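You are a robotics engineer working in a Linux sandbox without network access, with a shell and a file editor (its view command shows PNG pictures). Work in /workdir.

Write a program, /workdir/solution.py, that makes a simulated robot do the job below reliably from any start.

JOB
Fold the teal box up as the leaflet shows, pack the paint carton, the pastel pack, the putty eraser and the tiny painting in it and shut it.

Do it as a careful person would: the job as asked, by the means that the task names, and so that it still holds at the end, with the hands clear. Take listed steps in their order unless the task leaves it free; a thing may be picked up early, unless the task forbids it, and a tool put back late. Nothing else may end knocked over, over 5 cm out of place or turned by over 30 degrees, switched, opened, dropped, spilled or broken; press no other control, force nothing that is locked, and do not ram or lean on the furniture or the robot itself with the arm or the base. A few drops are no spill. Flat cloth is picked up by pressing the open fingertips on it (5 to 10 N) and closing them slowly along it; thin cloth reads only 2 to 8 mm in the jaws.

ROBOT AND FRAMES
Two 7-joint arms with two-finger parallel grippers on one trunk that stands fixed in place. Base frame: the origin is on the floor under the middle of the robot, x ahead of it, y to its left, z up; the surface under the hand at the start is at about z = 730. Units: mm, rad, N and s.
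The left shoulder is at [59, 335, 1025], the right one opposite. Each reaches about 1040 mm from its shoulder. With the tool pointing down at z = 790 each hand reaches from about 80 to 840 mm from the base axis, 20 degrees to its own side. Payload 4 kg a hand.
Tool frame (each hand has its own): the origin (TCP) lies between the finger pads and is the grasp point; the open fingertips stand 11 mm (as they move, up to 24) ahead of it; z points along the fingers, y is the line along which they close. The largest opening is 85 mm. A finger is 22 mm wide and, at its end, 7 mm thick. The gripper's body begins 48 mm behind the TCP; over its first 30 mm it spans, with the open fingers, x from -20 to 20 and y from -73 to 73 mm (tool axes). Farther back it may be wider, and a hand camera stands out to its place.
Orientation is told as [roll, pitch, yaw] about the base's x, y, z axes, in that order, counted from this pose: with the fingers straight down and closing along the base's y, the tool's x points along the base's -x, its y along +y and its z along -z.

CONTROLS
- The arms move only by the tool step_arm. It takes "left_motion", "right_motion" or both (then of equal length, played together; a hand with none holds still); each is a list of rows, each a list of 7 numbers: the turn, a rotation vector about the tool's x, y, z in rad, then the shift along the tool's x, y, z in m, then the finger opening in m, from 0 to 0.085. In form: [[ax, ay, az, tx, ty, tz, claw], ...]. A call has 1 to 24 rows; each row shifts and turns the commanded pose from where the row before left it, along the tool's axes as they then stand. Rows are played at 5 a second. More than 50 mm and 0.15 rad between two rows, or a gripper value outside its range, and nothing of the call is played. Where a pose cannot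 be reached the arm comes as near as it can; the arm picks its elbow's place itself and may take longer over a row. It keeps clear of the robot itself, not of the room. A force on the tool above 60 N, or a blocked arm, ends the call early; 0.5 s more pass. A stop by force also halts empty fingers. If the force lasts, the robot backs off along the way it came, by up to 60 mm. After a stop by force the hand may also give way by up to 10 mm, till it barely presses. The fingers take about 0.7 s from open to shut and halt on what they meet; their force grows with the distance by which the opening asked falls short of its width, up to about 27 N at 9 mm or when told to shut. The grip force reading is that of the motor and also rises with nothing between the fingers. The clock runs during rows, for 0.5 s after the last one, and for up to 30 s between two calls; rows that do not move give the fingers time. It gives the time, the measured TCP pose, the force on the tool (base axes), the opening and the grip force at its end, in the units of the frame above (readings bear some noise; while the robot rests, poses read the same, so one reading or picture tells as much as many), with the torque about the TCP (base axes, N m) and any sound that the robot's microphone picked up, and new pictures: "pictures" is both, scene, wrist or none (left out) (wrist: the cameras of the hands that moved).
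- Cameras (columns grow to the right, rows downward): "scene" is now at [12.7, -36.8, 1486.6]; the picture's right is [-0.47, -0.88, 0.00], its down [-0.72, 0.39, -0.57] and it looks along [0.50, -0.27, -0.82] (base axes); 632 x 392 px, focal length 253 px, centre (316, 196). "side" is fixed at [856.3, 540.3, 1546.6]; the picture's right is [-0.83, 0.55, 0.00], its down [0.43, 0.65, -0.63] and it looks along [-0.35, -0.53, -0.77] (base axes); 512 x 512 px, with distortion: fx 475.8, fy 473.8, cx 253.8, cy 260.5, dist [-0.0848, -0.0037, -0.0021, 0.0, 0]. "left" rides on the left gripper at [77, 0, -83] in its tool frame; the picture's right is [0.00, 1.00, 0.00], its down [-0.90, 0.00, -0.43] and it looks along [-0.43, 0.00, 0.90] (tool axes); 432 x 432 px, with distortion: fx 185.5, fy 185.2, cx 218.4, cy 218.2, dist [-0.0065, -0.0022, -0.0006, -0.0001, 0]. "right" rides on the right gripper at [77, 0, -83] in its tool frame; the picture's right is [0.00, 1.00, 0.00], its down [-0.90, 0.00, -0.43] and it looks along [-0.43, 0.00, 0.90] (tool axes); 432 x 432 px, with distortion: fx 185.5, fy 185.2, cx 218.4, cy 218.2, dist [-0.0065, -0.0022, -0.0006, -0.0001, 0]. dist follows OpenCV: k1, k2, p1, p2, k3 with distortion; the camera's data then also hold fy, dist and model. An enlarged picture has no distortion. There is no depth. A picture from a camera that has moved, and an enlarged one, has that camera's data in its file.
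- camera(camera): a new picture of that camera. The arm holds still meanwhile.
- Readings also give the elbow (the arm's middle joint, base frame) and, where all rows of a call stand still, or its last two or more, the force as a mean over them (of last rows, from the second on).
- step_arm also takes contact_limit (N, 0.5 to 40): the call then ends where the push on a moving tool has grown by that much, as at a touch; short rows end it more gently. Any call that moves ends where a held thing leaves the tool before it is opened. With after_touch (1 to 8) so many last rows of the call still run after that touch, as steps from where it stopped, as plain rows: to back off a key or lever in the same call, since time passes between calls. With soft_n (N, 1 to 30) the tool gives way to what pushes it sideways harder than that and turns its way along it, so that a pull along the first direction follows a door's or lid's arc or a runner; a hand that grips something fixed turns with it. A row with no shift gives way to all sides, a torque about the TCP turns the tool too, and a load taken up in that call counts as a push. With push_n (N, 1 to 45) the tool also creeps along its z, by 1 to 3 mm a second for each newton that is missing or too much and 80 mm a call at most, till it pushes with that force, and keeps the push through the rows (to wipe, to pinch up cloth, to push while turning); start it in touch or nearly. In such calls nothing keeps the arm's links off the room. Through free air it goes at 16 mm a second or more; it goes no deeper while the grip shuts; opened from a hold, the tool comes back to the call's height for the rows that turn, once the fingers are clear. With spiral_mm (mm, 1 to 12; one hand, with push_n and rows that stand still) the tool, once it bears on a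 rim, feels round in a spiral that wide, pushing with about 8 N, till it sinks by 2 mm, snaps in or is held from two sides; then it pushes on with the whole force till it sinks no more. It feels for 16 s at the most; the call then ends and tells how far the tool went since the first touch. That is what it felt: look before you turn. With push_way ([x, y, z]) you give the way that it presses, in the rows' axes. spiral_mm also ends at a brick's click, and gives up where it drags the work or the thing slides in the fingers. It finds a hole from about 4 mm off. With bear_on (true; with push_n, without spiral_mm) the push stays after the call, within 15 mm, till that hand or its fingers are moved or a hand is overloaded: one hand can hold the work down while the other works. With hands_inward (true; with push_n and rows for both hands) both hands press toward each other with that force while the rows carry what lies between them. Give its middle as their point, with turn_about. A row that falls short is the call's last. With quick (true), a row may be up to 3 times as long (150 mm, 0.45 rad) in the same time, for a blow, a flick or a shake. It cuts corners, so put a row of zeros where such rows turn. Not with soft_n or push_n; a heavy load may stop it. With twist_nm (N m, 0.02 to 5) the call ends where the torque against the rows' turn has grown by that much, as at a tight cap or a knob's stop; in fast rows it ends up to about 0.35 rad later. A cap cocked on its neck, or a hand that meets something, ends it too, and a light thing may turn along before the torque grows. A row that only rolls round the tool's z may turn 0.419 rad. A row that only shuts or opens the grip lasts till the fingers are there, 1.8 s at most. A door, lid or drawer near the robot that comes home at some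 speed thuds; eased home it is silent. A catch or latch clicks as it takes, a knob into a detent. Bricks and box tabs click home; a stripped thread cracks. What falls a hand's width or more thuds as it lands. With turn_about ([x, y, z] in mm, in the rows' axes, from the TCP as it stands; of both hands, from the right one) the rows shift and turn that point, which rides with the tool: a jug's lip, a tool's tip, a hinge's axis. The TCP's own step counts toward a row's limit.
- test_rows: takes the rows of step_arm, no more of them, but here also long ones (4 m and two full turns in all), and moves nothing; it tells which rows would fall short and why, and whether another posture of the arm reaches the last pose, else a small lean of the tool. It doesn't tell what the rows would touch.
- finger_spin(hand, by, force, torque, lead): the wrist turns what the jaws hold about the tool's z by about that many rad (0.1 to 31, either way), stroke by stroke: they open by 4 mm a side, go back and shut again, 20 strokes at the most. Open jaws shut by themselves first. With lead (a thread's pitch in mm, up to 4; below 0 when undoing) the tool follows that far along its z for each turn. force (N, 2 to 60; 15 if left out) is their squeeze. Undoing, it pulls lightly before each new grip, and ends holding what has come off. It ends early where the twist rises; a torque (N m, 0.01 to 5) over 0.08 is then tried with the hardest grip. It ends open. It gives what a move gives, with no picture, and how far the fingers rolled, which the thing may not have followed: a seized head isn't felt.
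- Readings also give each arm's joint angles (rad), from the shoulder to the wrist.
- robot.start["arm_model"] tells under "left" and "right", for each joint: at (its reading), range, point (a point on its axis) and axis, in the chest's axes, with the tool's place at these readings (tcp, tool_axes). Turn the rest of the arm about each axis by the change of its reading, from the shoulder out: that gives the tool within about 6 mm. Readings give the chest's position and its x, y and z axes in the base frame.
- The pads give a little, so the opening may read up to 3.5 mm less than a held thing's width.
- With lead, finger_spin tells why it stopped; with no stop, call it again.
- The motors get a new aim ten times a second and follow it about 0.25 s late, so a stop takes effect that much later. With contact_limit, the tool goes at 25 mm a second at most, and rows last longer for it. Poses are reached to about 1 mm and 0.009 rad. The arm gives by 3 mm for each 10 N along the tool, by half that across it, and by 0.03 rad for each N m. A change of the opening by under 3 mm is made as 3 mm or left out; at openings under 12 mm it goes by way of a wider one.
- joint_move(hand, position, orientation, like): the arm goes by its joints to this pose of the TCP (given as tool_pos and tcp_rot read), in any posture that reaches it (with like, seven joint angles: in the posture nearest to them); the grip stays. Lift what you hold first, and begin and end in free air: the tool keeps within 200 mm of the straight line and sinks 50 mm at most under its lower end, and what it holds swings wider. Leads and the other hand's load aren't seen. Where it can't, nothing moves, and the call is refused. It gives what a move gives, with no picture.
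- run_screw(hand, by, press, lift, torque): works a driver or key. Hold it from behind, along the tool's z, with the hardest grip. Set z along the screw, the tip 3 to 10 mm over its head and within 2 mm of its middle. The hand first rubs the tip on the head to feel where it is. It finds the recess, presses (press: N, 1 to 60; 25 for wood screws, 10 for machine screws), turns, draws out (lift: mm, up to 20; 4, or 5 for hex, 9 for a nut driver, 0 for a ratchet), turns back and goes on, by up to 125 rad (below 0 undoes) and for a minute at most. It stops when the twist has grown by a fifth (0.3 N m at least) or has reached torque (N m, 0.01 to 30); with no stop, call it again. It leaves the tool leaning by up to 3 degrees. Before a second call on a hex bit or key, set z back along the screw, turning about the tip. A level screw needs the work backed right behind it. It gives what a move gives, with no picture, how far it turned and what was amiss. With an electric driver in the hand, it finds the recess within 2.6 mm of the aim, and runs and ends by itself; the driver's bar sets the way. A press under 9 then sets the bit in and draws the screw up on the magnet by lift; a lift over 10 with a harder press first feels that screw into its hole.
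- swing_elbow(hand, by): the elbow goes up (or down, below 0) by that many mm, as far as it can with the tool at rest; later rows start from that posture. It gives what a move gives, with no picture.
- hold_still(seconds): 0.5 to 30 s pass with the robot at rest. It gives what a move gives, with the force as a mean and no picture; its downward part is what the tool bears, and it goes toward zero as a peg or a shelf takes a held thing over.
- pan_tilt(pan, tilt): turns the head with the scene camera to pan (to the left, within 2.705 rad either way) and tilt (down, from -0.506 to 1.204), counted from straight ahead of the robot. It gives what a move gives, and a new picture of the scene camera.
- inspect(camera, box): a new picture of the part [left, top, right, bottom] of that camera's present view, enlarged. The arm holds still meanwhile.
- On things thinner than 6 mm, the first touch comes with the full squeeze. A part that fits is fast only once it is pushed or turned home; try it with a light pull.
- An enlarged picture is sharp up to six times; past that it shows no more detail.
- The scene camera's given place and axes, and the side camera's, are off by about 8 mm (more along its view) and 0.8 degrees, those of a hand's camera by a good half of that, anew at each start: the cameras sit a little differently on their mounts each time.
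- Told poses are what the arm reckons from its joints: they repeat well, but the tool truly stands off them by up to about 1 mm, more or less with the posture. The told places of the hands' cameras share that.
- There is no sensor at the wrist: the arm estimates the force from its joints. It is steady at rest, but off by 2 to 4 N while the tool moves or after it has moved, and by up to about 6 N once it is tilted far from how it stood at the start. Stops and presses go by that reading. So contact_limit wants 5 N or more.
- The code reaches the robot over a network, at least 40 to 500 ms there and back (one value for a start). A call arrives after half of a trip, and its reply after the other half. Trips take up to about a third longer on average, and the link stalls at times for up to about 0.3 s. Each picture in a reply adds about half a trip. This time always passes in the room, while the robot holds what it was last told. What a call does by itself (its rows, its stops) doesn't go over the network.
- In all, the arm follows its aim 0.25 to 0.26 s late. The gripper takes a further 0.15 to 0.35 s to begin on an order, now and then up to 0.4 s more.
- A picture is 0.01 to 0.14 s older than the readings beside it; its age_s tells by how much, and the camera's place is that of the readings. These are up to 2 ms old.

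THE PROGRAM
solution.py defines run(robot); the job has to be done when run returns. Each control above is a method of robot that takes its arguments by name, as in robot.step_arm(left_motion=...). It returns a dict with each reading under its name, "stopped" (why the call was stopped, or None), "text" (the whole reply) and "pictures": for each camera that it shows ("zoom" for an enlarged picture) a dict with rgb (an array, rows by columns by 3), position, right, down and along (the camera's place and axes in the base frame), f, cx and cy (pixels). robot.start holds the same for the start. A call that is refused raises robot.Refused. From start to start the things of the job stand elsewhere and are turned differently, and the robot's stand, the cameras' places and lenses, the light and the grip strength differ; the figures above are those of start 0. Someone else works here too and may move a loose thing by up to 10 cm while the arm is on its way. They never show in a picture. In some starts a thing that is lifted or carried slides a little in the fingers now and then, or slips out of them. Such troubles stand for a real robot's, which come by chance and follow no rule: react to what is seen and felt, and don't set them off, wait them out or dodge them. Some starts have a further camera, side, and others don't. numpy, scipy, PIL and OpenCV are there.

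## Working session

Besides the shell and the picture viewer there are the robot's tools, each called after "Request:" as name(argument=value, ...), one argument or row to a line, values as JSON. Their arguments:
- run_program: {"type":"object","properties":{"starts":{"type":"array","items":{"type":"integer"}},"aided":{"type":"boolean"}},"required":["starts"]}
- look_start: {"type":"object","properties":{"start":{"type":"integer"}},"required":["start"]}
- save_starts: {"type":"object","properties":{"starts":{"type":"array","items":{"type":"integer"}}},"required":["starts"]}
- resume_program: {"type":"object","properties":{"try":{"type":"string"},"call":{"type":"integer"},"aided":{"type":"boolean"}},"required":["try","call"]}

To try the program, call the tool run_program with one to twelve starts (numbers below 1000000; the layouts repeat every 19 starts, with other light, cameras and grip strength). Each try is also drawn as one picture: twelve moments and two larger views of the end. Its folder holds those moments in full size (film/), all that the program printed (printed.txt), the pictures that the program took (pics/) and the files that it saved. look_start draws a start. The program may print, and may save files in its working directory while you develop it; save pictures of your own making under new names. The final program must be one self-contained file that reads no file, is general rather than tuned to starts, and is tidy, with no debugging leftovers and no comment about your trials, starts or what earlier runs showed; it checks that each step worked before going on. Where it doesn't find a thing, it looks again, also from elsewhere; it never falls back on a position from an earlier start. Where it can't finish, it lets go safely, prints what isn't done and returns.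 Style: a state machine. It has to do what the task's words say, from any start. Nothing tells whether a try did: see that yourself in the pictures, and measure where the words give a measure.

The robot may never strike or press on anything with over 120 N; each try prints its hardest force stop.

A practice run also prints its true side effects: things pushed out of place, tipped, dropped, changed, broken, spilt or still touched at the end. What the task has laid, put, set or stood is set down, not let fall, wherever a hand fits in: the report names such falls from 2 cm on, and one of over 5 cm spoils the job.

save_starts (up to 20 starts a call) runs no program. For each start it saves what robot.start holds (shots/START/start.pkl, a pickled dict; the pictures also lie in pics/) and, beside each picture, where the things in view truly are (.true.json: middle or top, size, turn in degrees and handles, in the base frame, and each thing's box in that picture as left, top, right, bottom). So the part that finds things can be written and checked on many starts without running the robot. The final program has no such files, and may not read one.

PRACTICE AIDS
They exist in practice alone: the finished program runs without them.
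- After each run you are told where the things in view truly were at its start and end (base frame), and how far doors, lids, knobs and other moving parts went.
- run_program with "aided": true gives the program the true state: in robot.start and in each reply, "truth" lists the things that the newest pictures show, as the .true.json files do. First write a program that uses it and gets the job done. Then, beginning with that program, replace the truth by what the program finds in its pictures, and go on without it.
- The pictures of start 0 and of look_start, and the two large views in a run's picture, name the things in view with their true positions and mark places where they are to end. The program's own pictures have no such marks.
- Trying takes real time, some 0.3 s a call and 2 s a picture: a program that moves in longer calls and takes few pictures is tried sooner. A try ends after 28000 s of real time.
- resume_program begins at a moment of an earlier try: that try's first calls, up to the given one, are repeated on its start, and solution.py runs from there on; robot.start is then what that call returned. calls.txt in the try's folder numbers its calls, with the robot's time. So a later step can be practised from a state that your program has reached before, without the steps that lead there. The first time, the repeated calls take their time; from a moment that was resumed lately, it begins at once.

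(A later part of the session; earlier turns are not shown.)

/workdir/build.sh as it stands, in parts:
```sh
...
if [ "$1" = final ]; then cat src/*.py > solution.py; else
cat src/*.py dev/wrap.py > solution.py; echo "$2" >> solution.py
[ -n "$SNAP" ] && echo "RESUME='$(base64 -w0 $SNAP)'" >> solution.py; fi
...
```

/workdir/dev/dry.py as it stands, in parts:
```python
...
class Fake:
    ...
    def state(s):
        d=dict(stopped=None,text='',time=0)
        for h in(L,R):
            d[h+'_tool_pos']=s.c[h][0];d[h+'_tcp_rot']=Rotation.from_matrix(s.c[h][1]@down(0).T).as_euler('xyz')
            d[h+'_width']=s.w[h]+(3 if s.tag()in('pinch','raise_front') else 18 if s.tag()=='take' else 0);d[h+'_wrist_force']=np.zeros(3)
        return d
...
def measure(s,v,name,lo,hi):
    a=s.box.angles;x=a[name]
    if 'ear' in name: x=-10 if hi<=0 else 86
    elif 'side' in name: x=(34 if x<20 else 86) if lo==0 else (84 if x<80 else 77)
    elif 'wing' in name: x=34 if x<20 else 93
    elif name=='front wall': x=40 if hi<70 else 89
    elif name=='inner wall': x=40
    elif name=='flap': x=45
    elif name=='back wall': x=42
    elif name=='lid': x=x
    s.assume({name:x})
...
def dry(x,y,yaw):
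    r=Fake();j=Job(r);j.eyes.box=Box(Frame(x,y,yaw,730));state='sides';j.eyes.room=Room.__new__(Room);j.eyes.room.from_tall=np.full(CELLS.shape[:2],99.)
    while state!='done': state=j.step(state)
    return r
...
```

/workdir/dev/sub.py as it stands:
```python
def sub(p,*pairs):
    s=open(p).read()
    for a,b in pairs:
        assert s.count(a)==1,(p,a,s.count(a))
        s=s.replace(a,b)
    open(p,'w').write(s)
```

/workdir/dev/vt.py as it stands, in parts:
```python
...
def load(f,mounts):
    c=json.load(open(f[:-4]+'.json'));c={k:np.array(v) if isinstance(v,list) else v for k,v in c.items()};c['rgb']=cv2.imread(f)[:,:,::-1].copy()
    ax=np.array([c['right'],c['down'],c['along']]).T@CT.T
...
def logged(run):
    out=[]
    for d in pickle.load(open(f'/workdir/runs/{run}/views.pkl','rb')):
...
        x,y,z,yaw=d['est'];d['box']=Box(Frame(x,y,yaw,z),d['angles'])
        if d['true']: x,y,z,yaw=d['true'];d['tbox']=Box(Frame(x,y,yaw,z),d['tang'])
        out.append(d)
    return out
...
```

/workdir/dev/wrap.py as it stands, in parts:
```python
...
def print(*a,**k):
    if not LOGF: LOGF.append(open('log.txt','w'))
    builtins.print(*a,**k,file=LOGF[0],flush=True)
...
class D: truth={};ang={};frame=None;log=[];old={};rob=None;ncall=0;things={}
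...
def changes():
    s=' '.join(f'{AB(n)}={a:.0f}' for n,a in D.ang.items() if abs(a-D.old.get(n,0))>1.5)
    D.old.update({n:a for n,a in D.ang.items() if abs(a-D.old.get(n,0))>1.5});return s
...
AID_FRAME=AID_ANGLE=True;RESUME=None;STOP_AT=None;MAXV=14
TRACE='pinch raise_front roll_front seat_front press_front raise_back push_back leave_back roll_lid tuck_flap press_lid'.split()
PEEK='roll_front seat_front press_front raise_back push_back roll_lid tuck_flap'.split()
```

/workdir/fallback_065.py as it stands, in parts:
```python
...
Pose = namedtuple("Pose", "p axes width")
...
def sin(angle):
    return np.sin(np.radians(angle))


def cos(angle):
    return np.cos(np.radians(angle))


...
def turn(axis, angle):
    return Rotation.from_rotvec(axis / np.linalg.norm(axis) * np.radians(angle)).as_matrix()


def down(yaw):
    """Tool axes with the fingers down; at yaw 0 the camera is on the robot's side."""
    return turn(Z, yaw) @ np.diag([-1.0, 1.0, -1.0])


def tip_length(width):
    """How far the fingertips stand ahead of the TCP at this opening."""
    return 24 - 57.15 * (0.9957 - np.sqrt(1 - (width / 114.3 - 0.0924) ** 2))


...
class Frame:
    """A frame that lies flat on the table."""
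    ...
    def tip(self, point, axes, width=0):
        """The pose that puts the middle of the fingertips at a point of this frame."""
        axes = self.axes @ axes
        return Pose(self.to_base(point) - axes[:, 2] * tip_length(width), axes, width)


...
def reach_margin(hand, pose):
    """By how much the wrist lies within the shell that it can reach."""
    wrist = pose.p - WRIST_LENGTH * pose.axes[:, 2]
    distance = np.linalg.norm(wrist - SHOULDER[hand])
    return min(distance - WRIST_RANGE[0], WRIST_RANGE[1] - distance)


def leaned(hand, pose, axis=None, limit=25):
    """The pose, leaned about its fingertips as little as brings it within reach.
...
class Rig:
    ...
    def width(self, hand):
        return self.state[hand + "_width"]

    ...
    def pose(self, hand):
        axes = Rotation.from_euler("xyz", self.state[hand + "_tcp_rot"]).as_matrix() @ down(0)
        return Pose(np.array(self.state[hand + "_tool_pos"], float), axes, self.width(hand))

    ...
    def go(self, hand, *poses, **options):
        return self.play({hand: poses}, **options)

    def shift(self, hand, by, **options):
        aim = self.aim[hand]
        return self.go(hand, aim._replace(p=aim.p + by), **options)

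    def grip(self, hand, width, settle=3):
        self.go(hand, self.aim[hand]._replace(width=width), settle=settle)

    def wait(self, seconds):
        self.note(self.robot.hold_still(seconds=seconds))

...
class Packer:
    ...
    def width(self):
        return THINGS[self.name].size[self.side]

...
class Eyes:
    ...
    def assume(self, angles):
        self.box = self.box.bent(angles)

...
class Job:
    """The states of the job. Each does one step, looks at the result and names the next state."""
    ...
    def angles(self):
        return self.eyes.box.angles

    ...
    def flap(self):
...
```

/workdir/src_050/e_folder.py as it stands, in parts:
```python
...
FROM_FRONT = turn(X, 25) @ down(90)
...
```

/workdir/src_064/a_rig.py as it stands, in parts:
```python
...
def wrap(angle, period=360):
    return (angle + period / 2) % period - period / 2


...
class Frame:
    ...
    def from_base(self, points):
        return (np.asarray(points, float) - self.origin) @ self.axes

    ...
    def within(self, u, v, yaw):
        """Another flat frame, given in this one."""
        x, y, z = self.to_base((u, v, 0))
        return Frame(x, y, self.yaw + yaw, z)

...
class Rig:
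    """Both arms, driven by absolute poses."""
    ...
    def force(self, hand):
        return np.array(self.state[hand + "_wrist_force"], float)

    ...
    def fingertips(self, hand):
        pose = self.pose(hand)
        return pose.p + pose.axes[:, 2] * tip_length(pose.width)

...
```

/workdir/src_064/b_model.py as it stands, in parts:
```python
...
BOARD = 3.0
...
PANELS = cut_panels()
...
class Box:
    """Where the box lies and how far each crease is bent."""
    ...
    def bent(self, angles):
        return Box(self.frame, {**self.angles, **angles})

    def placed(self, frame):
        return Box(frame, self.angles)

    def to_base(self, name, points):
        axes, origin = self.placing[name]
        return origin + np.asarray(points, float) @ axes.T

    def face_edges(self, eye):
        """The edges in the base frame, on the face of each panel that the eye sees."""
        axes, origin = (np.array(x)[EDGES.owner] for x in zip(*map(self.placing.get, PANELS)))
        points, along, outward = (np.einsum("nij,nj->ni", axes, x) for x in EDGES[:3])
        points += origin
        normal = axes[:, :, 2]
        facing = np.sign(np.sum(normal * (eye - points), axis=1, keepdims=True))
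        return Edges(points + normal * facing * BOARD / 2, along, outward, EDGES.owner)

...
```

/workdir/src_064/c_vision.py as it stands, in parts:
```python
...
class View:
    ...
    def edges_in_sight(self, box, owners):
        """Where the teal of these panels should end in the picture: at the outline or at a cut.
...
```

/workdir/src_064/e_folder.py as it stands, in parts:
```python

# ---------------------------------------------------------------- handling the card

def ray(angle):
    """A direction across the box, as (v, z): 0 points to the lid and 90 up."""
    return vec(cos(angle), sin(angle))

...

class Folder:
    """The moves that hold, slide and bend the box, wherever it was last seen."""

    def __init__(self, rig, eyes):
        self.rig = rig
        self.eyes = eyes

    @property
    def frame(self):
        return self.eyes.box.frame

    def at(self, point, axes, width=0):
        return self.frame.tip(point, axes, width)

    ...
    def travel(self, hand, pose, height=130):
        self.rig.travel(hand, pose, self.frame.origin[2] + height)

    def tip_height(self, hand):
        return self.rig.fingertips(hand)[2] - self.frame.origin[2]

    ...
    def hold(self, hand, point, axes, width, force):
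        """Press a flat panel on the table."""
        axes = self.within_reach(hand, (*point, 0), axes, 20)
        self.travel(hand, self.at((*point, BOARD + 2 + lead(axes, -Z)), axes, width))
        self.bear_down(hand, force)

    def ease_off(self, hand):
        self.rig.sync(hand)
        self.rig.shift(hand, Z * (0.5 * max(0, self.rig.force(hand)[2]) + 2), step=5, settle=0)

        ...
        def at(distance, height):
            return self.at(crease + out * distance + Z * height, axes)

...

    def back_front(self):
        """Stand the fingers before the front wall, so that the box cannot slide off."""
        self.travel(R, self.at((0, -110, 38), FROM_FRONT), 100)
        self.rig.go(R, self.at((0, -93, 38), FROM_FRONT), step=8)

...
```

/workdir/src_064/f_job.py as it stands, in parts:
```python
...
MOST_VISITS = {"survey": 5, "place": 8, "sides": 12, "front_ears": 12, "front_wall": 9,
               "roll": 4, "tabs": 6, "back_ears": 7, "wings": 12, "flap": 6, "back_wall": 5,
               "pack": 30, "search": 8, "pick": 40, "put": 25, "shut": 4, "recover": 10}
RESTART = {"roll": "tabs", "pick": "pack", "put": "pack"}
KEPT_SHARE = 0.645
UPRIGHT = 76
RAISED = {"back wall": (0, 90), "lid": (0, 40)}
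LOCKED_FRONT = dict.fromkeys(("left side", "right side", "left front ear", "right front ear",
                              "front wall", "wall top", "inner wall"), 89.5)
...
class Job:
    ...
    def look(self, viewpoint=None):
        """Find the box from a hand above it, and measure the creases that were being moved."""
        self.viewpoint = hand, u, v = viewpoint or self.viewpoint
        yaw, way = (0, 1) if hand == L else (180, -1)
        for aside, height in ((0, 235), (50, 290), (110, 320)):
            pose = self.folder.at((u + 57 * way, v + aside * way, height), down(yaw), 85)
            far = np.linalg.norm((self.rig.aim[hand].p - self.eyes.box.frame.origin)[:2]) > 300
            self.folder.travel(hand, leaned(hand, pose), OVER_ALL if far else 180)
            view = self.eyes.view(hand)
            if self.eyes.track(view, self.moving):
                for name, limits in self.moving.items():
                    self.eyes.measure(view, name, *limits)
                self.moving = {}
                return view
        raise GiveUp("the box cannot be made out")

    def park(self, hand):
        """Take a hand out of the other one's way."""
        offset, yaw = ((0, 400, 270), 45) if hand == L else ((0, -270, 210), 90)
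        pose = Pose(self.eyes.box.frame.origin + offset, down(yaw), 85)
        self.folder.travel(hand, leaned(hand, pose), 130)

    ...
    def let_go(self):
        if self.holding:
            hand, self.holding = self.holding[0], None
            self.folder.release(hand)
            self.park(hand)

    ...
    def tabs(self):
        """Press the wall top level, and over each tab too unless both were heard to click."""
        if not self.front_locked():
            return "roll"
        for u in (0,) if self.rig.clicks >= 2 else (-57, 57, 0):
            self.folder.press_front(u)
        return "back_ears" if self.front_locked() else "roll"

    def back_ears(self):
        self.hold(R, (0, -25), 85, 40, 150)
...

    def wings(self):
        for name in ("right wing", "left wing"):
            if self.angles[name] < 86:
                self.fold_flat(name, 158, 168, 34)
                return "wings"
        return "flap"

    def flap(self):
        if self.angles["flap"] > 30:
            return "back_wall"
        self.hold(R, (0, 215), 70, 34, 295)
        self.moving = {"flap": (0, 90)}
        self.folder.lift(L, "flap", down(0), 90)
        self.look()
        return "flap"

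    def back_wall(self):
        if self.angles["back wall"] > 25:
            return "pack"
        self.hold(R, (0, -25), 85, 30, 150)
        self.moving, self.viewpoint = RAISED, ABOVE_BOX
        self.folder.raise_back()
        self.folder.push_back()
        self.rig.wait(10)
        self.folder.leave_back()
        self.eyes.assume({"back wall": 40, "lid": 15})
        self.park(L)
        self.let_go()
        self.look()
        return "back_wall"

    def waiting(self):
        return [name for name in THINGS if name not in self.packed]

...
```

```bash
cd /workdir
cat dev/sub.py; python3 - <<'E'
exec(open('dev/sub.py').read())
sub('src/b_model.py',('''    def face_edges(self, eye):''','''    def tip(self, name, point, axes, width):
        """The pose with the middle of the fingertips at a point of a panel, told as if flat."""
        axes = self.placing[name][0] @ axes
        return Pose(self.to_base(name, point) - axes[:, 2] * tip_length(width), axes, width)

    def face_edges(self, eye):'''))
sub('src/e_folder.py',('''class Folder:
''','''def along_lid(wing, tilt):
    """Tool axes that point down the lid toward its crease, tilted out to clear the flap."""
    side = PANELS[wing].out[0]
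    return turn(Z, -side * tilt) @ turn(X, -90) @ down(90 + 90 * side)


def wing_pinch(box, wing, angle, width=0):
    """The pose that has the top of a wing between the pads, with the wing at an angle."""
    point = PANELS[wing].hinge + 24 * PANELS[wing].out + 35 * Y
    return box.bent({wing: angle}).tip(wing, point, along_lid(wing, 15), width)


def wing_clamp(box, wing, angle, spare=0):
    """The pose with one pad behind the lid and the other on the back of its wing."""
    hinge, out = PANELS[wing].hinge + 30 * Y, PANELS[wing].out
    distance = min(30, CLAMP_DEPTH / max(-cos(angle), 0.1))
    behind = hinge - CLAMP_DEPTH * out - BOARD / 2 * Z
    across = (hinge + distance * (out * cos(angle) + Z * sin(angle))
              + BOARD / 2 * (out * sin(angle) - Z * cos(angle)) - behind)
    roll = turn(Y, np.degrees(np.arctan2(across[0], across[2])) * (angle < 120))
    axes = roll @ along_lid(wing, 20)
    return box.tip("lid", behind + across / 2 + 11 * axes[:, 0], axes,
                   np.linalg.norm(across) + spare)


def backed_off(pose, distance):
    return pose._replace(p=pose.p - distance * pose.axes[:, 2])


class Folder:
'''),('''# ---------------------------------------------------------------- handling the card
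''','''# ---------------------------------------------------------------- handling the card

CLAMP_DEPTH = 17

'''),('''    def back_front(self):''','''    def push_along(self, distance):
        """Slide the open box toward its lid, with two fingers against the front wall."""
        self.travel(R, self.at((0, -110, 20), FROM_FRONT, 85), 100)
        self.rig.go(R, self.at((0, distance - 93, 20), FROM_FRONT, 85), step=8)
        self.rig.go(R, self.at((0, distance - 115, 60), FROM_FRONT, 85))

    def draw_back(self, distance):
        """Slide the open box away from its lid, with two fingers inside the front wall."""
        self.ease_off(R)
        self.rig.go(R, self.at((0, -25, 30), down(90), 85))
        self.rig.go(R, self.at((0, -62 - distance, 30), down(90), 85), step=8)
        self.rig.go(R, self.at((0, -45 - distance, 70), down(90), 85))

    def come_to_wing(self, pose):
        self.travel(L, leaned(L, backed_off(pose, 70)), 250)
        self.rig.go(L, pose, step=15)

    def leave_wing(self):
        self.rig.go(L, leaned(L, backed_off(self.rig.aim[L], 70)), step=15)
        self.rig.shift(L, (250 - self.tip_height(L)) * Z)

    def turn_wing(self, wing):
        """Take a wing of the raised lid by its faces and turn it in."""
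        box = self.eyes.box
        first = box.angles[wing]
        self.come_to_wing(wing_pinch(box, wing, first, 45))
        self.rig.go(L, wing_pinch(box, wing, first), settle=5)
        if self.rig.width(L) > 1.5:
            self.rig.go(L, *(wing_pinch(box, wing, x) for x in np.linspace(first, 105, 20)))
            self.rig.wait(10)
            self.rig.go(L, *(wing_pinch(box, wing, x) for x in np.linspace(105, 60, 8)))
        self.rig.grip(L, 40, settle=4)
        self.leave_wing()

    def clamp_wing(self, wing, last):
        """Squeeze a half-turned wing toward the lid and keep it there while the crease sets."""
        box = self.eyes.box
        first = box.angles[wing] - 5
        self.come_to_wing(wing_clamp(box, wing, first, 30))
        self.rig.go(L, *(wing_clamp(box, wing, x) for x in np.linspace(first, last, 20)), settle=4)
        self.rig.wait(12)
        self.rig.go(L, wing_clamp(box, wing, 120), wing_clamp(box, wing, 120, 35), settle=4)
        self.leave_wing()

    def back_front(self):'''))
E
cat > dev/w1.py <<'E'
import sys
sys.argv=['x']
src=open('/workdir/dev/dry.py').read().split('def measure(')[0]
exec(src)
def margins(x,y,yaw=0,bw=40,lid=15):
    box=Box(Frame(x,y,yaw,730),{'back wall':bw,'lid':lid});o=[]
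    for w in('right wing','left wing'):
        o+= [min(reach_margin(L,wing_pinch(box,w,a)) for a in range(0,106,15)),min(reach_margin(L,wing_clamp(box,w,a)) for a in range(50,161,10))]
    return np.round(o)
def ikrun(x,y,yaw=0):
    r=Fake();j=Job(r);j.eyes.box=Box(Frame(x,y,yaw,730),{'back wall':40,'lid':15})
    j.folder.travel(L,j.folder.at((57,150,300),down(0),85));el=[]
    for w in('right wing','left wing'):
        r.w[L]=85;j.rig.width=lambda h:3
        j.folder.turn_wing(w);j.eyes.assume({w:58});j.folder.travel(L,j.folder.at((57,150,300),down(0),85))
        j.folder.clamp_wing(w,158);el.append(r.P[L][3].round());j.folder.travel(L,j.folder.at((57,150,300),down(0),85))
    return r.bad,el
for x,y in[(363,24),(363,200),(363,230),(406,170),(406,200),(450,65),(450,140),(450,170),(496,131),(542,66)]:
    b,el=ikrun(x,y);print(x,y,margins(x,y),{k:round(v) for k,v in b.items()},*el)
E
python3 dev/w1.py
```

```text
def sub(p,*pairs):
    s=open(p).read()
    for a,b in pairs:
        assert s.count(a)==1,(p,a,s.count(a))
        s=s.replace(a,b)
    open(p,'w').write(s)
363 24 [ 145.  205. -114. -125.] {'L come_to_wing<turn_wing j47': 81, 'L turn_wing j47': 81, 'L turn_wing j146': 132, 'L turn_wing j46': 143, 'L leave_wing<turn_wing j46': 68, 'L leave_wing<turn_wing j146': 14, 'L come_to_wing<clamp_wing j46': 58, 'L come_to_wing<clamp_wing j246': 82, 'L clamp_wing j246': 133, 'L clamp_wing j46': 185, 'L leave_wing<clamp_wing j46': 113} [ 302.  408. 1360.] [ 452.  466. 1095.]
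363 200 [154. 156.  -9. -11.] {'L travel<come_to_wing<clamp_wing j67': 18, 'L come_to_wing<clamp_wing j67': 14, 'L come_to_wing<clamp_wing j267': 20, 'L come_to_wing<clamp_wing j27': 20, 'L clamp_wing j27': 18} [ 306.  486. 1329.] [ -25.  742. 1020.]
363 230 [141. 142.  14.  15.] {'L travel<come_to_wing<clamp_wing j67': 39, 'L come_to_wing<clamp_wing j67': 35, 'L come_to_wing<clamp_wing j267': 26, 'L clamp_wing j267': 25, 'L clamp_wing j26': 14} [ 305.  507. 1317.] [ -28.  741. 1002.]
406 170 [126. 130.  -6. -14.] {'L come_to_wing<clamp_wing j27': 13, 'L clamp_wing j27': 12} [ 338.  470. 1307.] [  53.  751. 1029.]
406 200 [115. 118.  13.   9.] {'L travel<come_to_wing<clamp_wing j67': 21, 'L come_to_wing<clamp_wing j67': 17, 'L come_to_wing<clamp_wing j267': 26, 'L clamp_wing j267': 22, 'L clamp_wing j27': 11} [ 341.  484. 1297.] [  41.  750. 1010.]
450 65 [110. 115. -32. -42.] {'L come_to_wing<turn_wing j4': 5, 'L turn_wing j4': 5, 'L clamp_wing j4': 12, 'L leave_wing<clamp_wing j4': 7} [ 370.  423. 1294.] [  49.  682. 1255.]
450 140 [93. 98.  4. -6.] {'L come_to_wing<clamp_wing j27': 6, 'L clamp_wing j27': 6} [ 372.  458. 1276.] [ 138.  744. 1032.]
450 170 [85. 89. 22. 14.] {'L travel<come_to_wing<clamp_wing j67': 7, 'L come_to_wing<clamp_wing j67': 5, 'L come_to_wing<clamp_wing j267': 7, 'L come_to_wing<clamp_wing j27': 16, 'L clamp_wing j27': 15} [ 374.  473. 1265.] [ 120.  747. 1013.]
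496 131 [52. 57. 34. 25.] {'L travel<come_to_wing<clamp_wing j6': 3, 'L leave_wing<clamp_wing j6': 4, 'L travel j6': 5, 'L come_to_wing<clamp_wing j27': 9, 'L clamp_wing j27': 8} [ 408.  481. 1207.] [ 207.  724. 1014.]
542 66 [19. 24. 47. 41.] {'L travel<come_to_wing<clamp_wing j6': 18, 'L leave_wing<clamp_wing j6': 8} [ 437.  431. 1181.] [ 300.  676. 1022.]
```

View /workdir/runs/065_start130/film/08_704s.png

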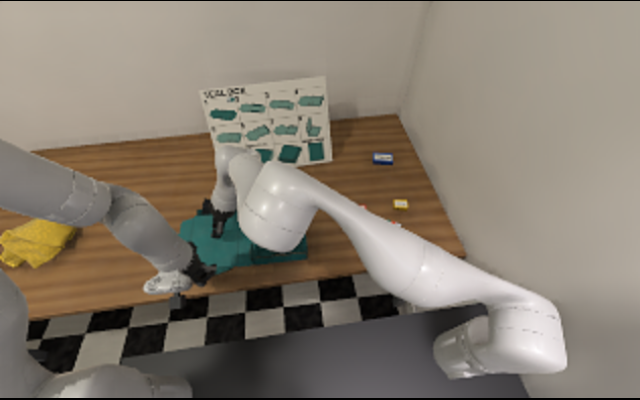

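```bash
cd /workdir; python3 - <<'E'
import re
s=open('src/e_folder.py').read()
a=s.index('def wing_clamp(');b=s.index('def backed_off(')
s=s[:a]+'''def wing_clamp(box, wing, depth, behind, before):
    """The pose with the pads behind and before the lid, at a depth past the crease of a wing."""
    axes = along_lid(wing, np.interp(depth, [-30, 10], [3, 18]))
    point = PANELS[wing].hinge + 30 * Y + (before - behind) / 2 * Z - depth * PANELS[wing].out
    return box.tip("lid", point + 11 * axes[:, 0], axes, before + behind)


'''+s[b:]
s=s.replace('''CLAMP_DEPTH = 17

''','''CLAMP_STAGES = [(-35, 16, 24), (-15, 16, 24), (0, 13, 27), (10, 7, 28), (17, 2, 26)]

''')
a=s.index('    def clamp_wing(');b=s.index('    def back_front(')
s=s[:a]+'''    def clamp_wing(self, wing, gap):
        """Slide the jaws over a half-turned wing and squeeze it to the lid while the crease sets."""
        box, depth = self.eyes.box, CLAMP_STAGES[-1][0]
        first, *path = (wing_clamp(box, wing, *stage) for stage in CLAMP_STAGES)
        self.come_to_wing(first)
        self.rig.go(L, *path, step=4)
        self.rig.go(L, *(wing_clamp(box, wing, depth, 2, x) for x in (22, 18, 14, gap)), settle=4)
        self.rig.wait(12)
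        self.rig.go(L, wing_clamp(box, wing, depth, 2, 26), wing_clamp(box, wing, 0, 12, 50),
                    step=4, settle=3)
        self.leave_wing()

'''+s[b:]
open('src/e_folder.py','w').write(s)
s=open('dev/w1.py').read()
s=s.replace("wing_clamp(box,w,a)) for a in range(50,161,10))","wing_clamp(box,w,*a)) for a in CLAMP_STAGES)").replace('clamp_wing(w,158)','clamp_wing(w,9)')
open('dev/w1.py','w').write(s)
E
python3 dev/w1.py | cut -c1-330; python3 -c "
import pickle;st=pickle.load(open('/workdir/shots/0/start.pkl','rb'));print(st['arm_model']['left']['range'])"
```

```text
363 24 [ 145.  210. -114. -118.] {'L come_to_wing<turn_wing j47': 81, 'L turn_wing j47': 81, 'L turn_wing j146': 132, 'L turn_wing j46': 143, 'L leave_wing<turn_wing j46': 68, 'L leave_wing<turn_wing j146': 14, 'L come_to_wing<clamp_wing j46': 121, 'L clamp_wing j146': 94, 'L clamp_wing j46': 156, 'L leave_wing<clamp_wing j46': 
363 200 [154. 168.  -9.  -5.] {} [ 288.  481. 1344.] [-153.  631. 1228.]
363 230 [141. 155.  14.  21.] {} [ 288.  502. 1333.] [-150.  655. 1192.]
406 170 [126. 139.  -6.  -7.] {} [ 319.  469. 1325.] [-103.  630. 1270.]
406 200 [115. 128.  13.  15.] {} [ 322.  482. 1316.] [-108.  646. 1246.]
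450 65 [110. 120. -32. -35.] {'L come_to_wing<turn_wing j4': 5, 'L turn_wing j4': 5, 'L clamp_wing j4': 7} [ 350.  427. 1314.] [  52.  696. 1232.]
450 140 [ 93. 105.   4.   1.] {} [ 352.  459. 1298.] [ -47.  624. 1306.]
450 170 [85. 97. 22. 20.] {} [ 355.  473. 1289.] [ -55.  640. 1285.]
496 131 [52. 63. 34. 32.] {} [ 392.  461. 1248.] [   6.  623. 1322.]
542 66 [19. 29. 47. 47.] {} [ 440.  420. 1180.] [  76.  580. 1363.]
[[-3.05433, 3.05433], [-2.19911, 2.19911], [-3.05433, 3.05433], [0.03491, 2.53073], [-3.05433, 3.05433], [-2.04204, 2.04204], [-3.05433, 3.05433]]
```

```bash
cd /workdir; python3 - <<'E'
exec(open('dev/sub.py').read())
s=open('src/e_folder.py').read()
a=s.index('    def draw_back(');b=s.index('    def come_to_wing(')
s=s[:a]+s[b:]
s=s.replace('''        self.travel(R, self.at((0, -110, 20), FROM_FRONT, 85), 100)
        self.rig.go(R, self.at((0, distance - 93, 20), FROM_FRONT, 85), step=8)
''','''        self.travel(R, self.at((0, -110, 30), FROM_FRONT, 85), 100)
        self.rig.go(R, self.at((0, distance - 93, 30), FROM_FRONT, 85), step=8)
''')
open('src/e_folder.py','w').write(s)
s=open('src/f_job.py').read()
a=s.index('    def wings(self):');b=s.index('    def flap(self):')
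s=s[:a]+s[b:]
open('src/f_job.py','w').write(s)
sub('src/f_job.py',('''                return "back_ears"
        return "wings"
''','''                return "back_ears"
        return "flap"
'''),('''        if self.angles["back wall"] > 25:
            return "pack"
''','''        if self.angles["back wall"] > 25:
            return "wing_room"
'''),('''    def waiting(self):''','''    def wing_room(self):
        """Slide the box along until the left hand can reach round both wings."""
        def moved(distance):
            return self.eyes.box.placed(self.eyes.box.frame.within(0, distance, 0))

        def reach(box):
            return min(reach_margin(L, wing_pinch(box, wing, 0)) for wing in WINGS)

        if reach(self.eyes.box) > -5:
            return "wings"
        distance = max(range(0, 221, 10), key=lambda x: min(5, reach(moved(x))))
        self.folder.push_along(distance)
        self.eyes.box = moved(distance)
        self.look()
        return "wings"

    def wings(self):
        """Turn each wing of the raised lid half in, then squeeze it on so that it stays."""
        for wing in WINGS:
            if self.angles[wing] < 86:
                self.hold(R, (0, -25), 85, 40, 150)
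                self.moving = {**RAISED, wing: (0, 115)}
                if self.angles[wing] < 45:
                    self.folder.turn_wing(wing)
                else:
                    self.folder.clamp_wing(wing, 9)
                self.look()
                return "wings"
        self.park(L)
        self.let_go()
        return "pack"

    def waiting(self):'''),('''"back_wall": 5,
''','''"back_wall": 5, "wing_room": 3,
'''),('''UPRIGHT = 76
''','''UPRIGHT = 76
WINGS = ("right wing", "left wing")
'''),('''        for aside, height in ((0, 235), (50, 290), (110, 320)):
            pose = self.folder.at((u + 57 * way, v + aside * way, height), down(yaw), 85)
''','''        lowest = 310 if hand == L and self.angles["back wall"] > 25 else 235
        for aside, higher in ((0, 0), (50, 55), (110, 85)):
            pose = self.folder.at((u + 57 * way, v + aside * way, lowest + higher), down(yaw), 85)
'''))
sub('dev/dry.py',("x=34 if x<20 else 93","x=58 if x<20 else 93"),("in('pinch','raise_front')","in('pinch','raise_front','turn_wing')"),("elif name=='lid': x=x","elif name=='lid': x=max(x,15)"))
sub('dev/wrap.py',("TRACE='pinch","TRACE='come_to_wing push_along pinch"))
E
python3 dev/dry.py "[(363,24,0),(406,-19,0),(413,138,-10),(450,65,0),(496,131,0),(542,66,0),(446,33,0),(462,98,0)]" 330
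cat > dev/x2.py <<'E'
_go=Rig.go;_wait=Rig.wait
def peek(rig,tag):
    D.rob.camera(camera='scene');fr=D.frame or Frame(0,0,0,730)
    print(f"\n    {tag} #{D.ncall} L{fr.from_base(rig.fingertips(L))} F{rig.force(L)@fr.axes} w{rig.width(L):.1f} g{rig.state['left_gripper_force']:.0f} box{fr.origin[:2]} {fr.yaw:.1f} {changes()}",end='')
import sys
def go(s,hand,*a,**k):
    r=_go(s,hand,*a,**k);n=sys._getframe(1).f_code.co_name
    if n in('turn_wing','clamp_wing'): peek(s,n)
    return r
Rig.go=go
E
SNAP=runs/064_start124/snap_0228_wings.bin ./build.sh dev "$(cat dev/x2.py)
_restore=restore
def restore(j,b): _restore(j,b);return 'flap'
STOP_AT='pack';MAXV=5"
```

```text
(363, 24, 0) el-273 
(406, -19, 0) el-278 
(413, 138, -10) el-236 
(450, 65, 0) el-238 
(496, 131, 0) el-227 
(542, 66, 0) el-235 
(446, 33, 0) el-253 
(462, 98, 0) el-234 
```

Request:
resume_program(
  try="064_start124",
  call=228,
  aided=true,
)

```text
start 124: the program ran to its end; ended at 964 s after 172 calls; force stops 0; side effects: set box is still touched; picture: runs/066_start124/film.png
truly, at the start (base frame, mm): teal box middle [485.0, -21.0, 731.0], turned 4.0 degrees; paint carton middle [447.0, -363.0, 740.0], turned 146.0 degrees; teal box inside top [485.0, -19.0, 733.0], turned 4.0 degrees; pastel pack middle [601.0, -255.0, 739.0], turned 96.0 degrees; putty eraser middle [328.0, -189.0, 738.0], turned -65.0 degrees; tiny painting middle [424.0, -265.0, 738.0], turned 17.0 degrees; teal box left back ear middle [353.0, 76.0, 731.0], turned to 0.0 degrees (shut 90.0, open 0.0); teal box left side middle [360.0, -29.0, 731.0], turned to 0.0 degrees (shut 90.0, open 0.0); teal box back wall middle [478.0, 85.0, 731.0], turned to -0.0 degrees (shut 90.0, open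 0.0); teal box left lid wing middle [356.0, 181.0, 731.0], turned to 0.0 degrees (shut 90.0, open 0.0); teal box left front ear middle [367.0, -136.0, 731.0], turned to -0.0 degrees (shut 90.0, open 0.0); teal box lid middle [472.0, 185.0, 731.0], turned to 0.0 degrees (shut 90.0, open 0.0); teal box front wall middle [492.0, -126.0, 731.0], turned to -0.0 degrees (shut 90.0, open 0.0); teal box wall top middle [494.0, -153.0, 731.0], turned to -0.0 degrees (shut 90.0, open 0.0); teal box right back ear middle [603.0, 93.0, 731.0], turned to 0.0 degrees (shut 90.0, open 0.0); teal box right side middle [611.0, -12.0, 731.0], turned to 0.0 degrees (shut 90.0, open 0.0)
truly, at the end (base frame, mm): teal box middle [454.0, 108.0, 731.0], turned -1.0 degrees; paint carton middle [447.0, -363.0, 740.0], turned 146.0 degrees; teal box inside top [454.0, 110.0, 733.0], turned -1.0 degrees; pastel pack middle [601.0, -255.0, 739.0], turned 96.0 degrees; putty eraser middle [328.0, -189.0, 738.0], turned -65.0 degrees; tiny painting middle [424.0, -265.0, 738.0], turned 17.0 degrees; teal box inner wall middle [452.0, 34.0, 756.0], turned to 91.6 degrees (shut 90.0, open 0.0); teal box front wall middle [452.0, 26.0, 756.0], turned to 89.4 degrees (shut 90.0, open 0.0); teal box wall top middle [452.0, 30.0, 780.0], turned to 87.5 degrees (shut 90.0, open 0.0); teal box right front ear middle [525.0, 29.0, 756.0], turned to 89.6 degrees (shut 90.0, open 0.0); teal box left front ear middle [380.0, 31.0, 756.0], turned to 89.6 degrees (shut 90.0, open 0.0); teal box right side middle [556.0, 106.0, 756.0], turned to 89.1 degrees (shut 90.0, open 0.0); teal box left side middle [352.0, 110.0, 756.0], turned to 89.1 degrees (shut 90.0, open 0.0); teal box back wall middle [456.0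, 210.0, 745.0], turned to 33.9 degrees (shut 90.0, open 0.0); teal box right back ear middle [530.0, 186.0, 756.0], turned to 87.5 degrees (shut 90.0, open 0.0); teal box left back ear middle [380.0, 189.0, 756.0], turned to 86.5 degrees (shut 90.0, open 0.0)
truly, parts that move: teal box left back ear turns from 90 (shut) to 0 (open) degrees: 0 at the start, -27.9 to 146.4 on the way, 86.5 at the end; teal box left side turns from 90 (shut) to 0 (open) degrees: 0 at the start, 0 to 146.7 on the way, 89.1 at the end; teal box back wall turns from 90 (shut) to 0 (open) degrees: -0 at the start, -1 to 81.5 on the way, 33.9 at the end; teal box left lid wing turns from 90 (shut) to 0 (open) degrees: 0 at the start, 0 to 0.3 on the way, 0.2 at the end; teal box left front ear turns from 90 (shut) to 0 (open) degrees: -0 at the start, -27.9 to 146.7 on the way, 89.6 at the end; teal box lid turns from 90 (shut) to 0 (open) degrees: 0 at the start, -0.4 to 28 on the way, 12.1 at the end; teal box front wall turns from 90 (shut) to 0 (open) degrees: -0 at the start, -0.2 to 90.6 on the way, 89.4 at the end; teal box wall top turns from 90 (shut) to 0 (open) degrees: -0 at the start, -0 to 89.7 on the way, 87.5 at the end
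END wings #400 t964 LBE=86 LS=89 BW=34 LWg=0 LFE=90 LID=12 FW=89 WT=88 RBE=88 RS=89 FL=38 IW=92 RFE=90 RWg=94 | survey1 place2 sides5 front_ears3 front_wall3 roll1 tabs1 back_ears3 flap3 back_wall2 wing_room1 wings6 | stops 0
```

```bash
cd /workdir; cut -c1-210 runs/066_start124/log.txt | sed -n '/== back_wall/,$p' | head -60; ls runs/066_start124/snap* | sed 's/.*snap_//' | tr '\n' ' '
```

```text
== back_wall #260 t605
  #267 sh 0.75 mv [-2.7 -3.4] err [0.5 0.2] 0.3 |  |
  #271 sh 0.82 mv [ 0.1 -0. ] err [0.6 0.2] 0.2 |  |
        pinch #274 l [  0.8 282.5  13.6] F[2.2 3.2 5. ] w3 el493 | r [  1.5 -24.9   7.6] F[-2.7 -2.4 28.9] w86 el-51 | 
   raise_back #279 l [  0.1 255.1 167.8] F[ 1.2 -0.5 -2.3] w60 el472 | r [  1.5 -24.5   7.5] F[-2.1 -2.1 28.8] w86 el-51 | FL=48 [-0.7  0.2]
    push_back #285 l [ 0.2 83.5 59.7] F[1.8 4.6 2.7] w0 el576 | r [  2.4 -27.8   7.3] F[-1.1 -5.3 29.9] w86 el-52 | LBE=89 BW=81 LID=25 [-0.  -4.6]
   leave_back #288 l [ -0.7 340.7 150.1] F[ 0.4 -0.4 -1. ] w0 el526 | r [  2.4 -27.5   7.3] F[-0.6 -4.4 28.7] w86 el-52 | 
  #295 sh 0.84 mv [ 0.8 -4.8] err [ 1.1 -0.7] 0.1 | LBE=87 LID=15 | BW 38/81? LID 16/15
== back_wall #295 t693
== wing_room #295 t693
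   push_along #298 l [ -9.8 404.4 259.7] F[ 2.9 -1.2 -0.5] w85 el470 | r [  0.1 -74.6  59.6] F[-2.  -1.2  2.3] w85 el-102 | 
  #300 sh 0.76 mv [-1.2  1.5] err [ 1.  -0.6] 0.4 |  |
== wings #300 t704
  #303 sh 0.74 mv [-1.1  1.3] err [-0.1  0.6] -0.1 |  |
  #307 sh 0.77 mv [0.2 0.2] err [0.3 0.6] 0.0 | BW=38 |
  come_to_wing #310 l [121.2 186.7 118.6] F[ 1.1  2.  -1.4] w45 el476 | r [  2.8 -25.4   7.6] F[-1.  -1.8 40.4] w86 el-48 | 
    turn_wing #312 L[121.  187.1 118.9] F[ 1.2 -0.8 -1.5] w2.9 g28 box[453.8 108. ] -1.2 
    turn_wing #314 L[ 91.  168.8 133.4] F[-0.9  1.6  2.4] w3.1 g30 box[453.7 108.4] -1.4 LID=13 FL=27 RWg=104
    turn_wing #317 L[108.6 171.2 132. ] F[2.1 1.  0.1] w2.9 g29 box[454.  108.4] -1.4 FL=37 RWg=60
  #322 sh 0.68 mv [ 0.2 -0.4] err [-0.1 -0.1] 0.6 |  | BW 34/39 LID 16/13? RWg 57/60?
== wings #322 t758
  come_to_wing #325 l [143.8 184.8 112.3] F[ 1.9  0.6 -1.2] w40 el504 | r [  2.8 -25.    7.6] F[-0.3 -1.1 39.6] w86 el-48 | 
    clamp_wing #327 L[ 92.8 178.  115. ] F[ 5.4  0.9 -2.8] w28.3 g0 box[453.7 108.1] -1.1 RWg=123
    clamp_wing #329 L[ 91.9 184.7 109.3] F[ 5.2  2.2 -0.7] w10.4 g7 box[453.7 108.1] -1.1 RWg=154
    clamp_wing #332 L[108.3 173.6 120.4] F[-0.3  1.   0.1] w62.4 g0 box[453.7 108.1] -1.1 RWg=92
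  #337 sh 0.65 mv [-0.3  0.7] err [0.1 0.7] 0.7 |  | BW 34/38 LID 16/13? RWg 82/92?
== wings #337 t798
  come_to_wing #340 l [142.2 186.2 109. ] F[ 0.8  1.7 -0.5] w40 el507 | r [  2.6 -25.6   7.5] F[-1.  -1.  39.6] w86 el-48 | 
    clamp_wing #342 L[ 87.9 180.7 112.8] F[ 3.3  1.1 -1.3] w28.3 g0 box[453.7 108.1] -1.1 RWg=127
    clamp_wing #345 L[ 89.2 187.7 107.4] F[ 2.6  0.5 -0.6] w11.2 g4 box[453.7 108.1] -1.1 RWg=155
    clamp_wing #348 L[106.2 177.3 117.4] F[2.  0.  0.7] w61.6 g0 box[453.7 108.1] -1.1 RWg=94
  #353 sh 0.69 mv [ 0.2 -0.4] err [0.3 0.3] 0.5 | BW=36 | BW 31/36 LID 16/13? RWg 84/94?
== wings #353 t840
  come_to_wing #356 l [142.1 191.2 104.1] F[1.1 1.4 0.1] w40 el516 | r [  2.6 -25.    7.4] F[-0.6 -0.7 39.2] w86 el-48 | 
    clamp_wing #358 L[ 88.4 185.4 106.9] F[ 3.3  0.9 -1.2] w28.3 g0 box[453.7 108.1] -1.1 RWg=127
    clamp_wing #361 L[ 88.9 191.2 101.8] F[ 2.6  0.4 -0.4] w11.2 g2 box[453.7 108.1] -1.1 RWg=155
    clamp_wing #364 L[106.8 180.  113.5] F[1.6 0.5 0.6] w61.9 g0 box[453.6 108.6] -0.9 RWg=94
  #369 sh 0.70 mv [0.1 0.4] err [0.4 0.5] 0.5 |  | BW 30/35 LID 16/12? RWg 84/94?
== wings #369 t881
  come_to_wing #372 l [142.5 194.5 102.2] F[-0.8  2.9 -1.6] w40 el523 | r [  2.4 -25.3   7.4] F[-0.6 -0.6 39. ] w86 el-49 | 
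    clamp_wing #374 L[ 89.8 187.5 105.7] F[ 4.6 -0.6 -1.4] w28.1 g0 box[453.6 108.4] -0.9 RWg=126
    clamp_wing #376 L[ 89.7 193.6 100.2] F[1.3 0.9 0.4] w10.4 g5 box[453.6 108.4] -0.9 RWg=158
    clamp_wing #379 L[106.1 184.6 111.3] F[ 1.5  1.6 -0.5] w62.4 g0 box[453.7 108.1] -1.1 RWg=94
  #384 sh 0.72 mv [-0.2 -0.5] err [0.2 0.2] 0.5 | BW=34 | BW 28/34 LID 16/12? RWg 84/94?
== wings #384 t922
  come_to_wing #387 l [144.  196.5 101.3] F[ 0.8 -0.5  1.5] w40 el525 | r [  2.7 -24.9   7.3] F[-0.6 -0.8 39. ] w86 el-49 | 
    clamp_wing #389 L[ 89.9 190.1 104.4] F[ 2.6  0.9 -1.4] w28.1 g0 box[453.7 108.1] -1.1 RWg=126
    clamp_wing #392 L[ 89.8 196.   97.9] F[3.2 0.2 0.2] w11.2 g4 box[453.7 108.1] -1.1 RWg=154
    clamp_wing #395 L[106.9 185.2 108.9] F[ 1.3 -0.1  1.5] w62.4 g0 box[453.6 108.4] -0.9 RWg=94
  #400 sh 0.75 mv [-0.1  0.5] err [0.1 0.7] 0.5 |  | BW 28/34 LID 16/12? RWg 85/94?
== wings #400 t964
END wings #400 t964 LBE=86 LS=89 BW=34 LWg=0 LFE=90 LID=12 FW=89 WT=88 RBE=88 RS=89 FL=38 IW=92 RFE=90 RWg=94
0228_flap.bin 0250_flap.bin 0260_back_wall.bin 0260_flap.bin 0295_back_wall.bin 0295_wing_room.bin 0300_wings.bin 0322_wings.bin 0337_wings.bin 0353_wings.bin 0369_wings.bin 0384_wings.bin 0400_wings.bin 
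```

```bash
cd /workdir
cat dev/vt.py | head -40; cat dev/t13.py | head -30
```

```text
import json,glob,pickle,time,os
exec(''.join(open('/workdir/src/'+f).read() for f in sorted(os.listdir('/workdir/src')) if f[0] in 'abcdef'))
np.set_printoptions(precision=2,suppress=True,linewidth=200)
CT=np.array([[0,1,0],[-.9026,0,-.4305],[-.4305,0,.9026]]).T
def load(f,mounts):
    c=json.load(open(f[:-4]+'.json'));c={k:np.array(v) if isinstance(v,list) else v for k,v in c.items()};c['rgb']=cv2.imread(f)[:,:,::-1].copy()
    ax=np.array([c['right'],c['down'],c['along']]).T@CT.T
    return View(c,Pose(None,ax,85),mounts['left' if 'left' in f else 'right'],np.zeros(2))
def draw(v,box,S=2):
    im=cv2.resize(v.camera['rgb'][:,:,::-1],None,fx=S,fy=S,interpolation=cv2.INTER_CUBIC)
    for p in v.project(box.face_edges(v.eye()).points): cv2.circle(im,tuple(int(x) for x in ((p+.5)*S-.5)*16),12,(255,0,255),-1,cv2.LINE_AA,4)
    return im
def drawroom(room,box,things={}):
    im=np.zeros(room.from_any.shape+(3,),np.uint8);im[room.from_any>0]=(90,140,190);im[(room.from_any<=0)&(room.from_tall>0)]=(0,0,255)
    S=2;im=cv2.resize(im,None,fx=S,fy=S,interpolation=cv2.INTER_NEAREST)
    px=lambda p:tuple(int(v) for v in ((p-CELLS[0,0])[1::-1]/CELL*S+S/2))
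    def outline(f,c):
        for p in f.to_base(EDGES.points[CUT]): cv2.circle(im,px(p),0,c,-1)
    t=time.time();goal=room.work_place(730);t1=time.time()-t;f=box.frame;outline(f,(255,255,0));outline(goal,(0,255,0))
    for p in goal.to_base(HAND_ROOM): cv2.circle(im,px(p),1,(255,255,255),-1)
    cv2.line(im,px(vec(room.edge,-700,0)),px(vec(room.edge,700,0)),(0,0,0))
    msg=f'edge {room.edge} start {f.origin[:2].round()} {f.yaw:.0f} goal {goal.origin[:2]} {goal.yaw} crowd {room.crowding(room.from_any,goal.to_base(np.vstack([BLANK,FINGER_ROOM])),15):.0f} {room.crowding(room.from_tall,goal.to_base(HAND_ROOM),15):.0f} ({t1:.1f}s)'
    for i in range(3):
        t=time.time();w=room.way(f,goal);c,fr=room.best_hold(w)
        msg+=f'\n   hold {[(h[0],x.point[:2].round(),round(hand_yaw(h,f.axes@x.axes))) for h,x in c.items()]} n={len(fr)} crowd {max(room.crowding(room.from_any,x.to_base(BLANK),20) for x in fr[1:]):.0f} ({time.time()-t:.1f}s)'
        for x in fr:
            for h in c: cv2.circle(im,px(contact_pose(h,x,c[h],0,0).p),1,(255,0,0) if h==L else (255,0,255),-1)
        if len(fr)==17: break
        f=fr[-1];outline(f,(0,255,255))
    print(msg);return im[::-1,::-1]
def logged(run):
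    out=[]
    for d in pickle.load(open(f'/workdir/runs/{run}/views.pkl','rb')):
        c=dict(d['cam']);c['rgb']=cv2.imdecode(c['rgb'],1);d['view']=View(c,Pose(*d['tool']),d['mount'],np.zeros(2))
        x,y,z,yaw=d['est'];d['box']=Box(Frame(x,y,yaw,z),d['angles'])
        if d['true']: x,y,z,yaw=d['true'];d['tbox']=Box(Frame(x,y,yaw,z),d['tang'])
        out.append(d)
    return out
def drawm(v,box,S=2):
    im=cv2.resize(v.camera['rgb'][:,:,::-1],None,fx=S,fy=S,interpolation=cv2.INTER_CUBIC);m=match_edges(v,box,3,range(17))
import sys
exec(open('dev/vt.py').read())
ims=[]
for a in sys.argv[1:]:
    run,c=a.split(':');ds=[d for d in logged(run) if d['state']=='put'];v=ds[int(c)]['view']
    g=lambda x:np.repeat((x*255).astype(np.uint8)[...,None],3,2)
    ims.append(np.vstack([v.camera['rgb'][60:380,60:380,::-1],g(v.thing*(0.5+0.5*v.clear))[60:380,60:380]]))
cv2.imwrite('pics/t13.png',np.hstack(ims))
```

```bash
cd /workdir; cat > dev/t15.py <<'E'
import sys
exec(open('dev/vt.py').read())
ims=[]
for a in sys.argv[1:]:
    run,c=a.split(':');d=[d for d in logged(run) if d['call']>=int(c)][0];v=d['view']
    im=cv2.resize(v.camera['rgb'][:,:,::-1],None,fx=2,fy=2,interpolation=cv2.INTER_CUBIC);im=np.clip(im*1.6,0,255).astype(np.uint8)
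    tb=d['tbox'];_,px,_=v.edges_in_sight(tb,range(17))
    for p in px: cv2.circle(im,tuple(int(x) for x in ((p+.5)*2-.5)*16),14,(255,0,255),-1,cv2.LINE_AA,4)
    ims.append(im[0:700,130:760])
cv2.imwrite('pics/t15.png',np.hstack(ims))
E
python3 dev/t15.py 066_start124:307 066_start124:337
```

```text
(no output)
```

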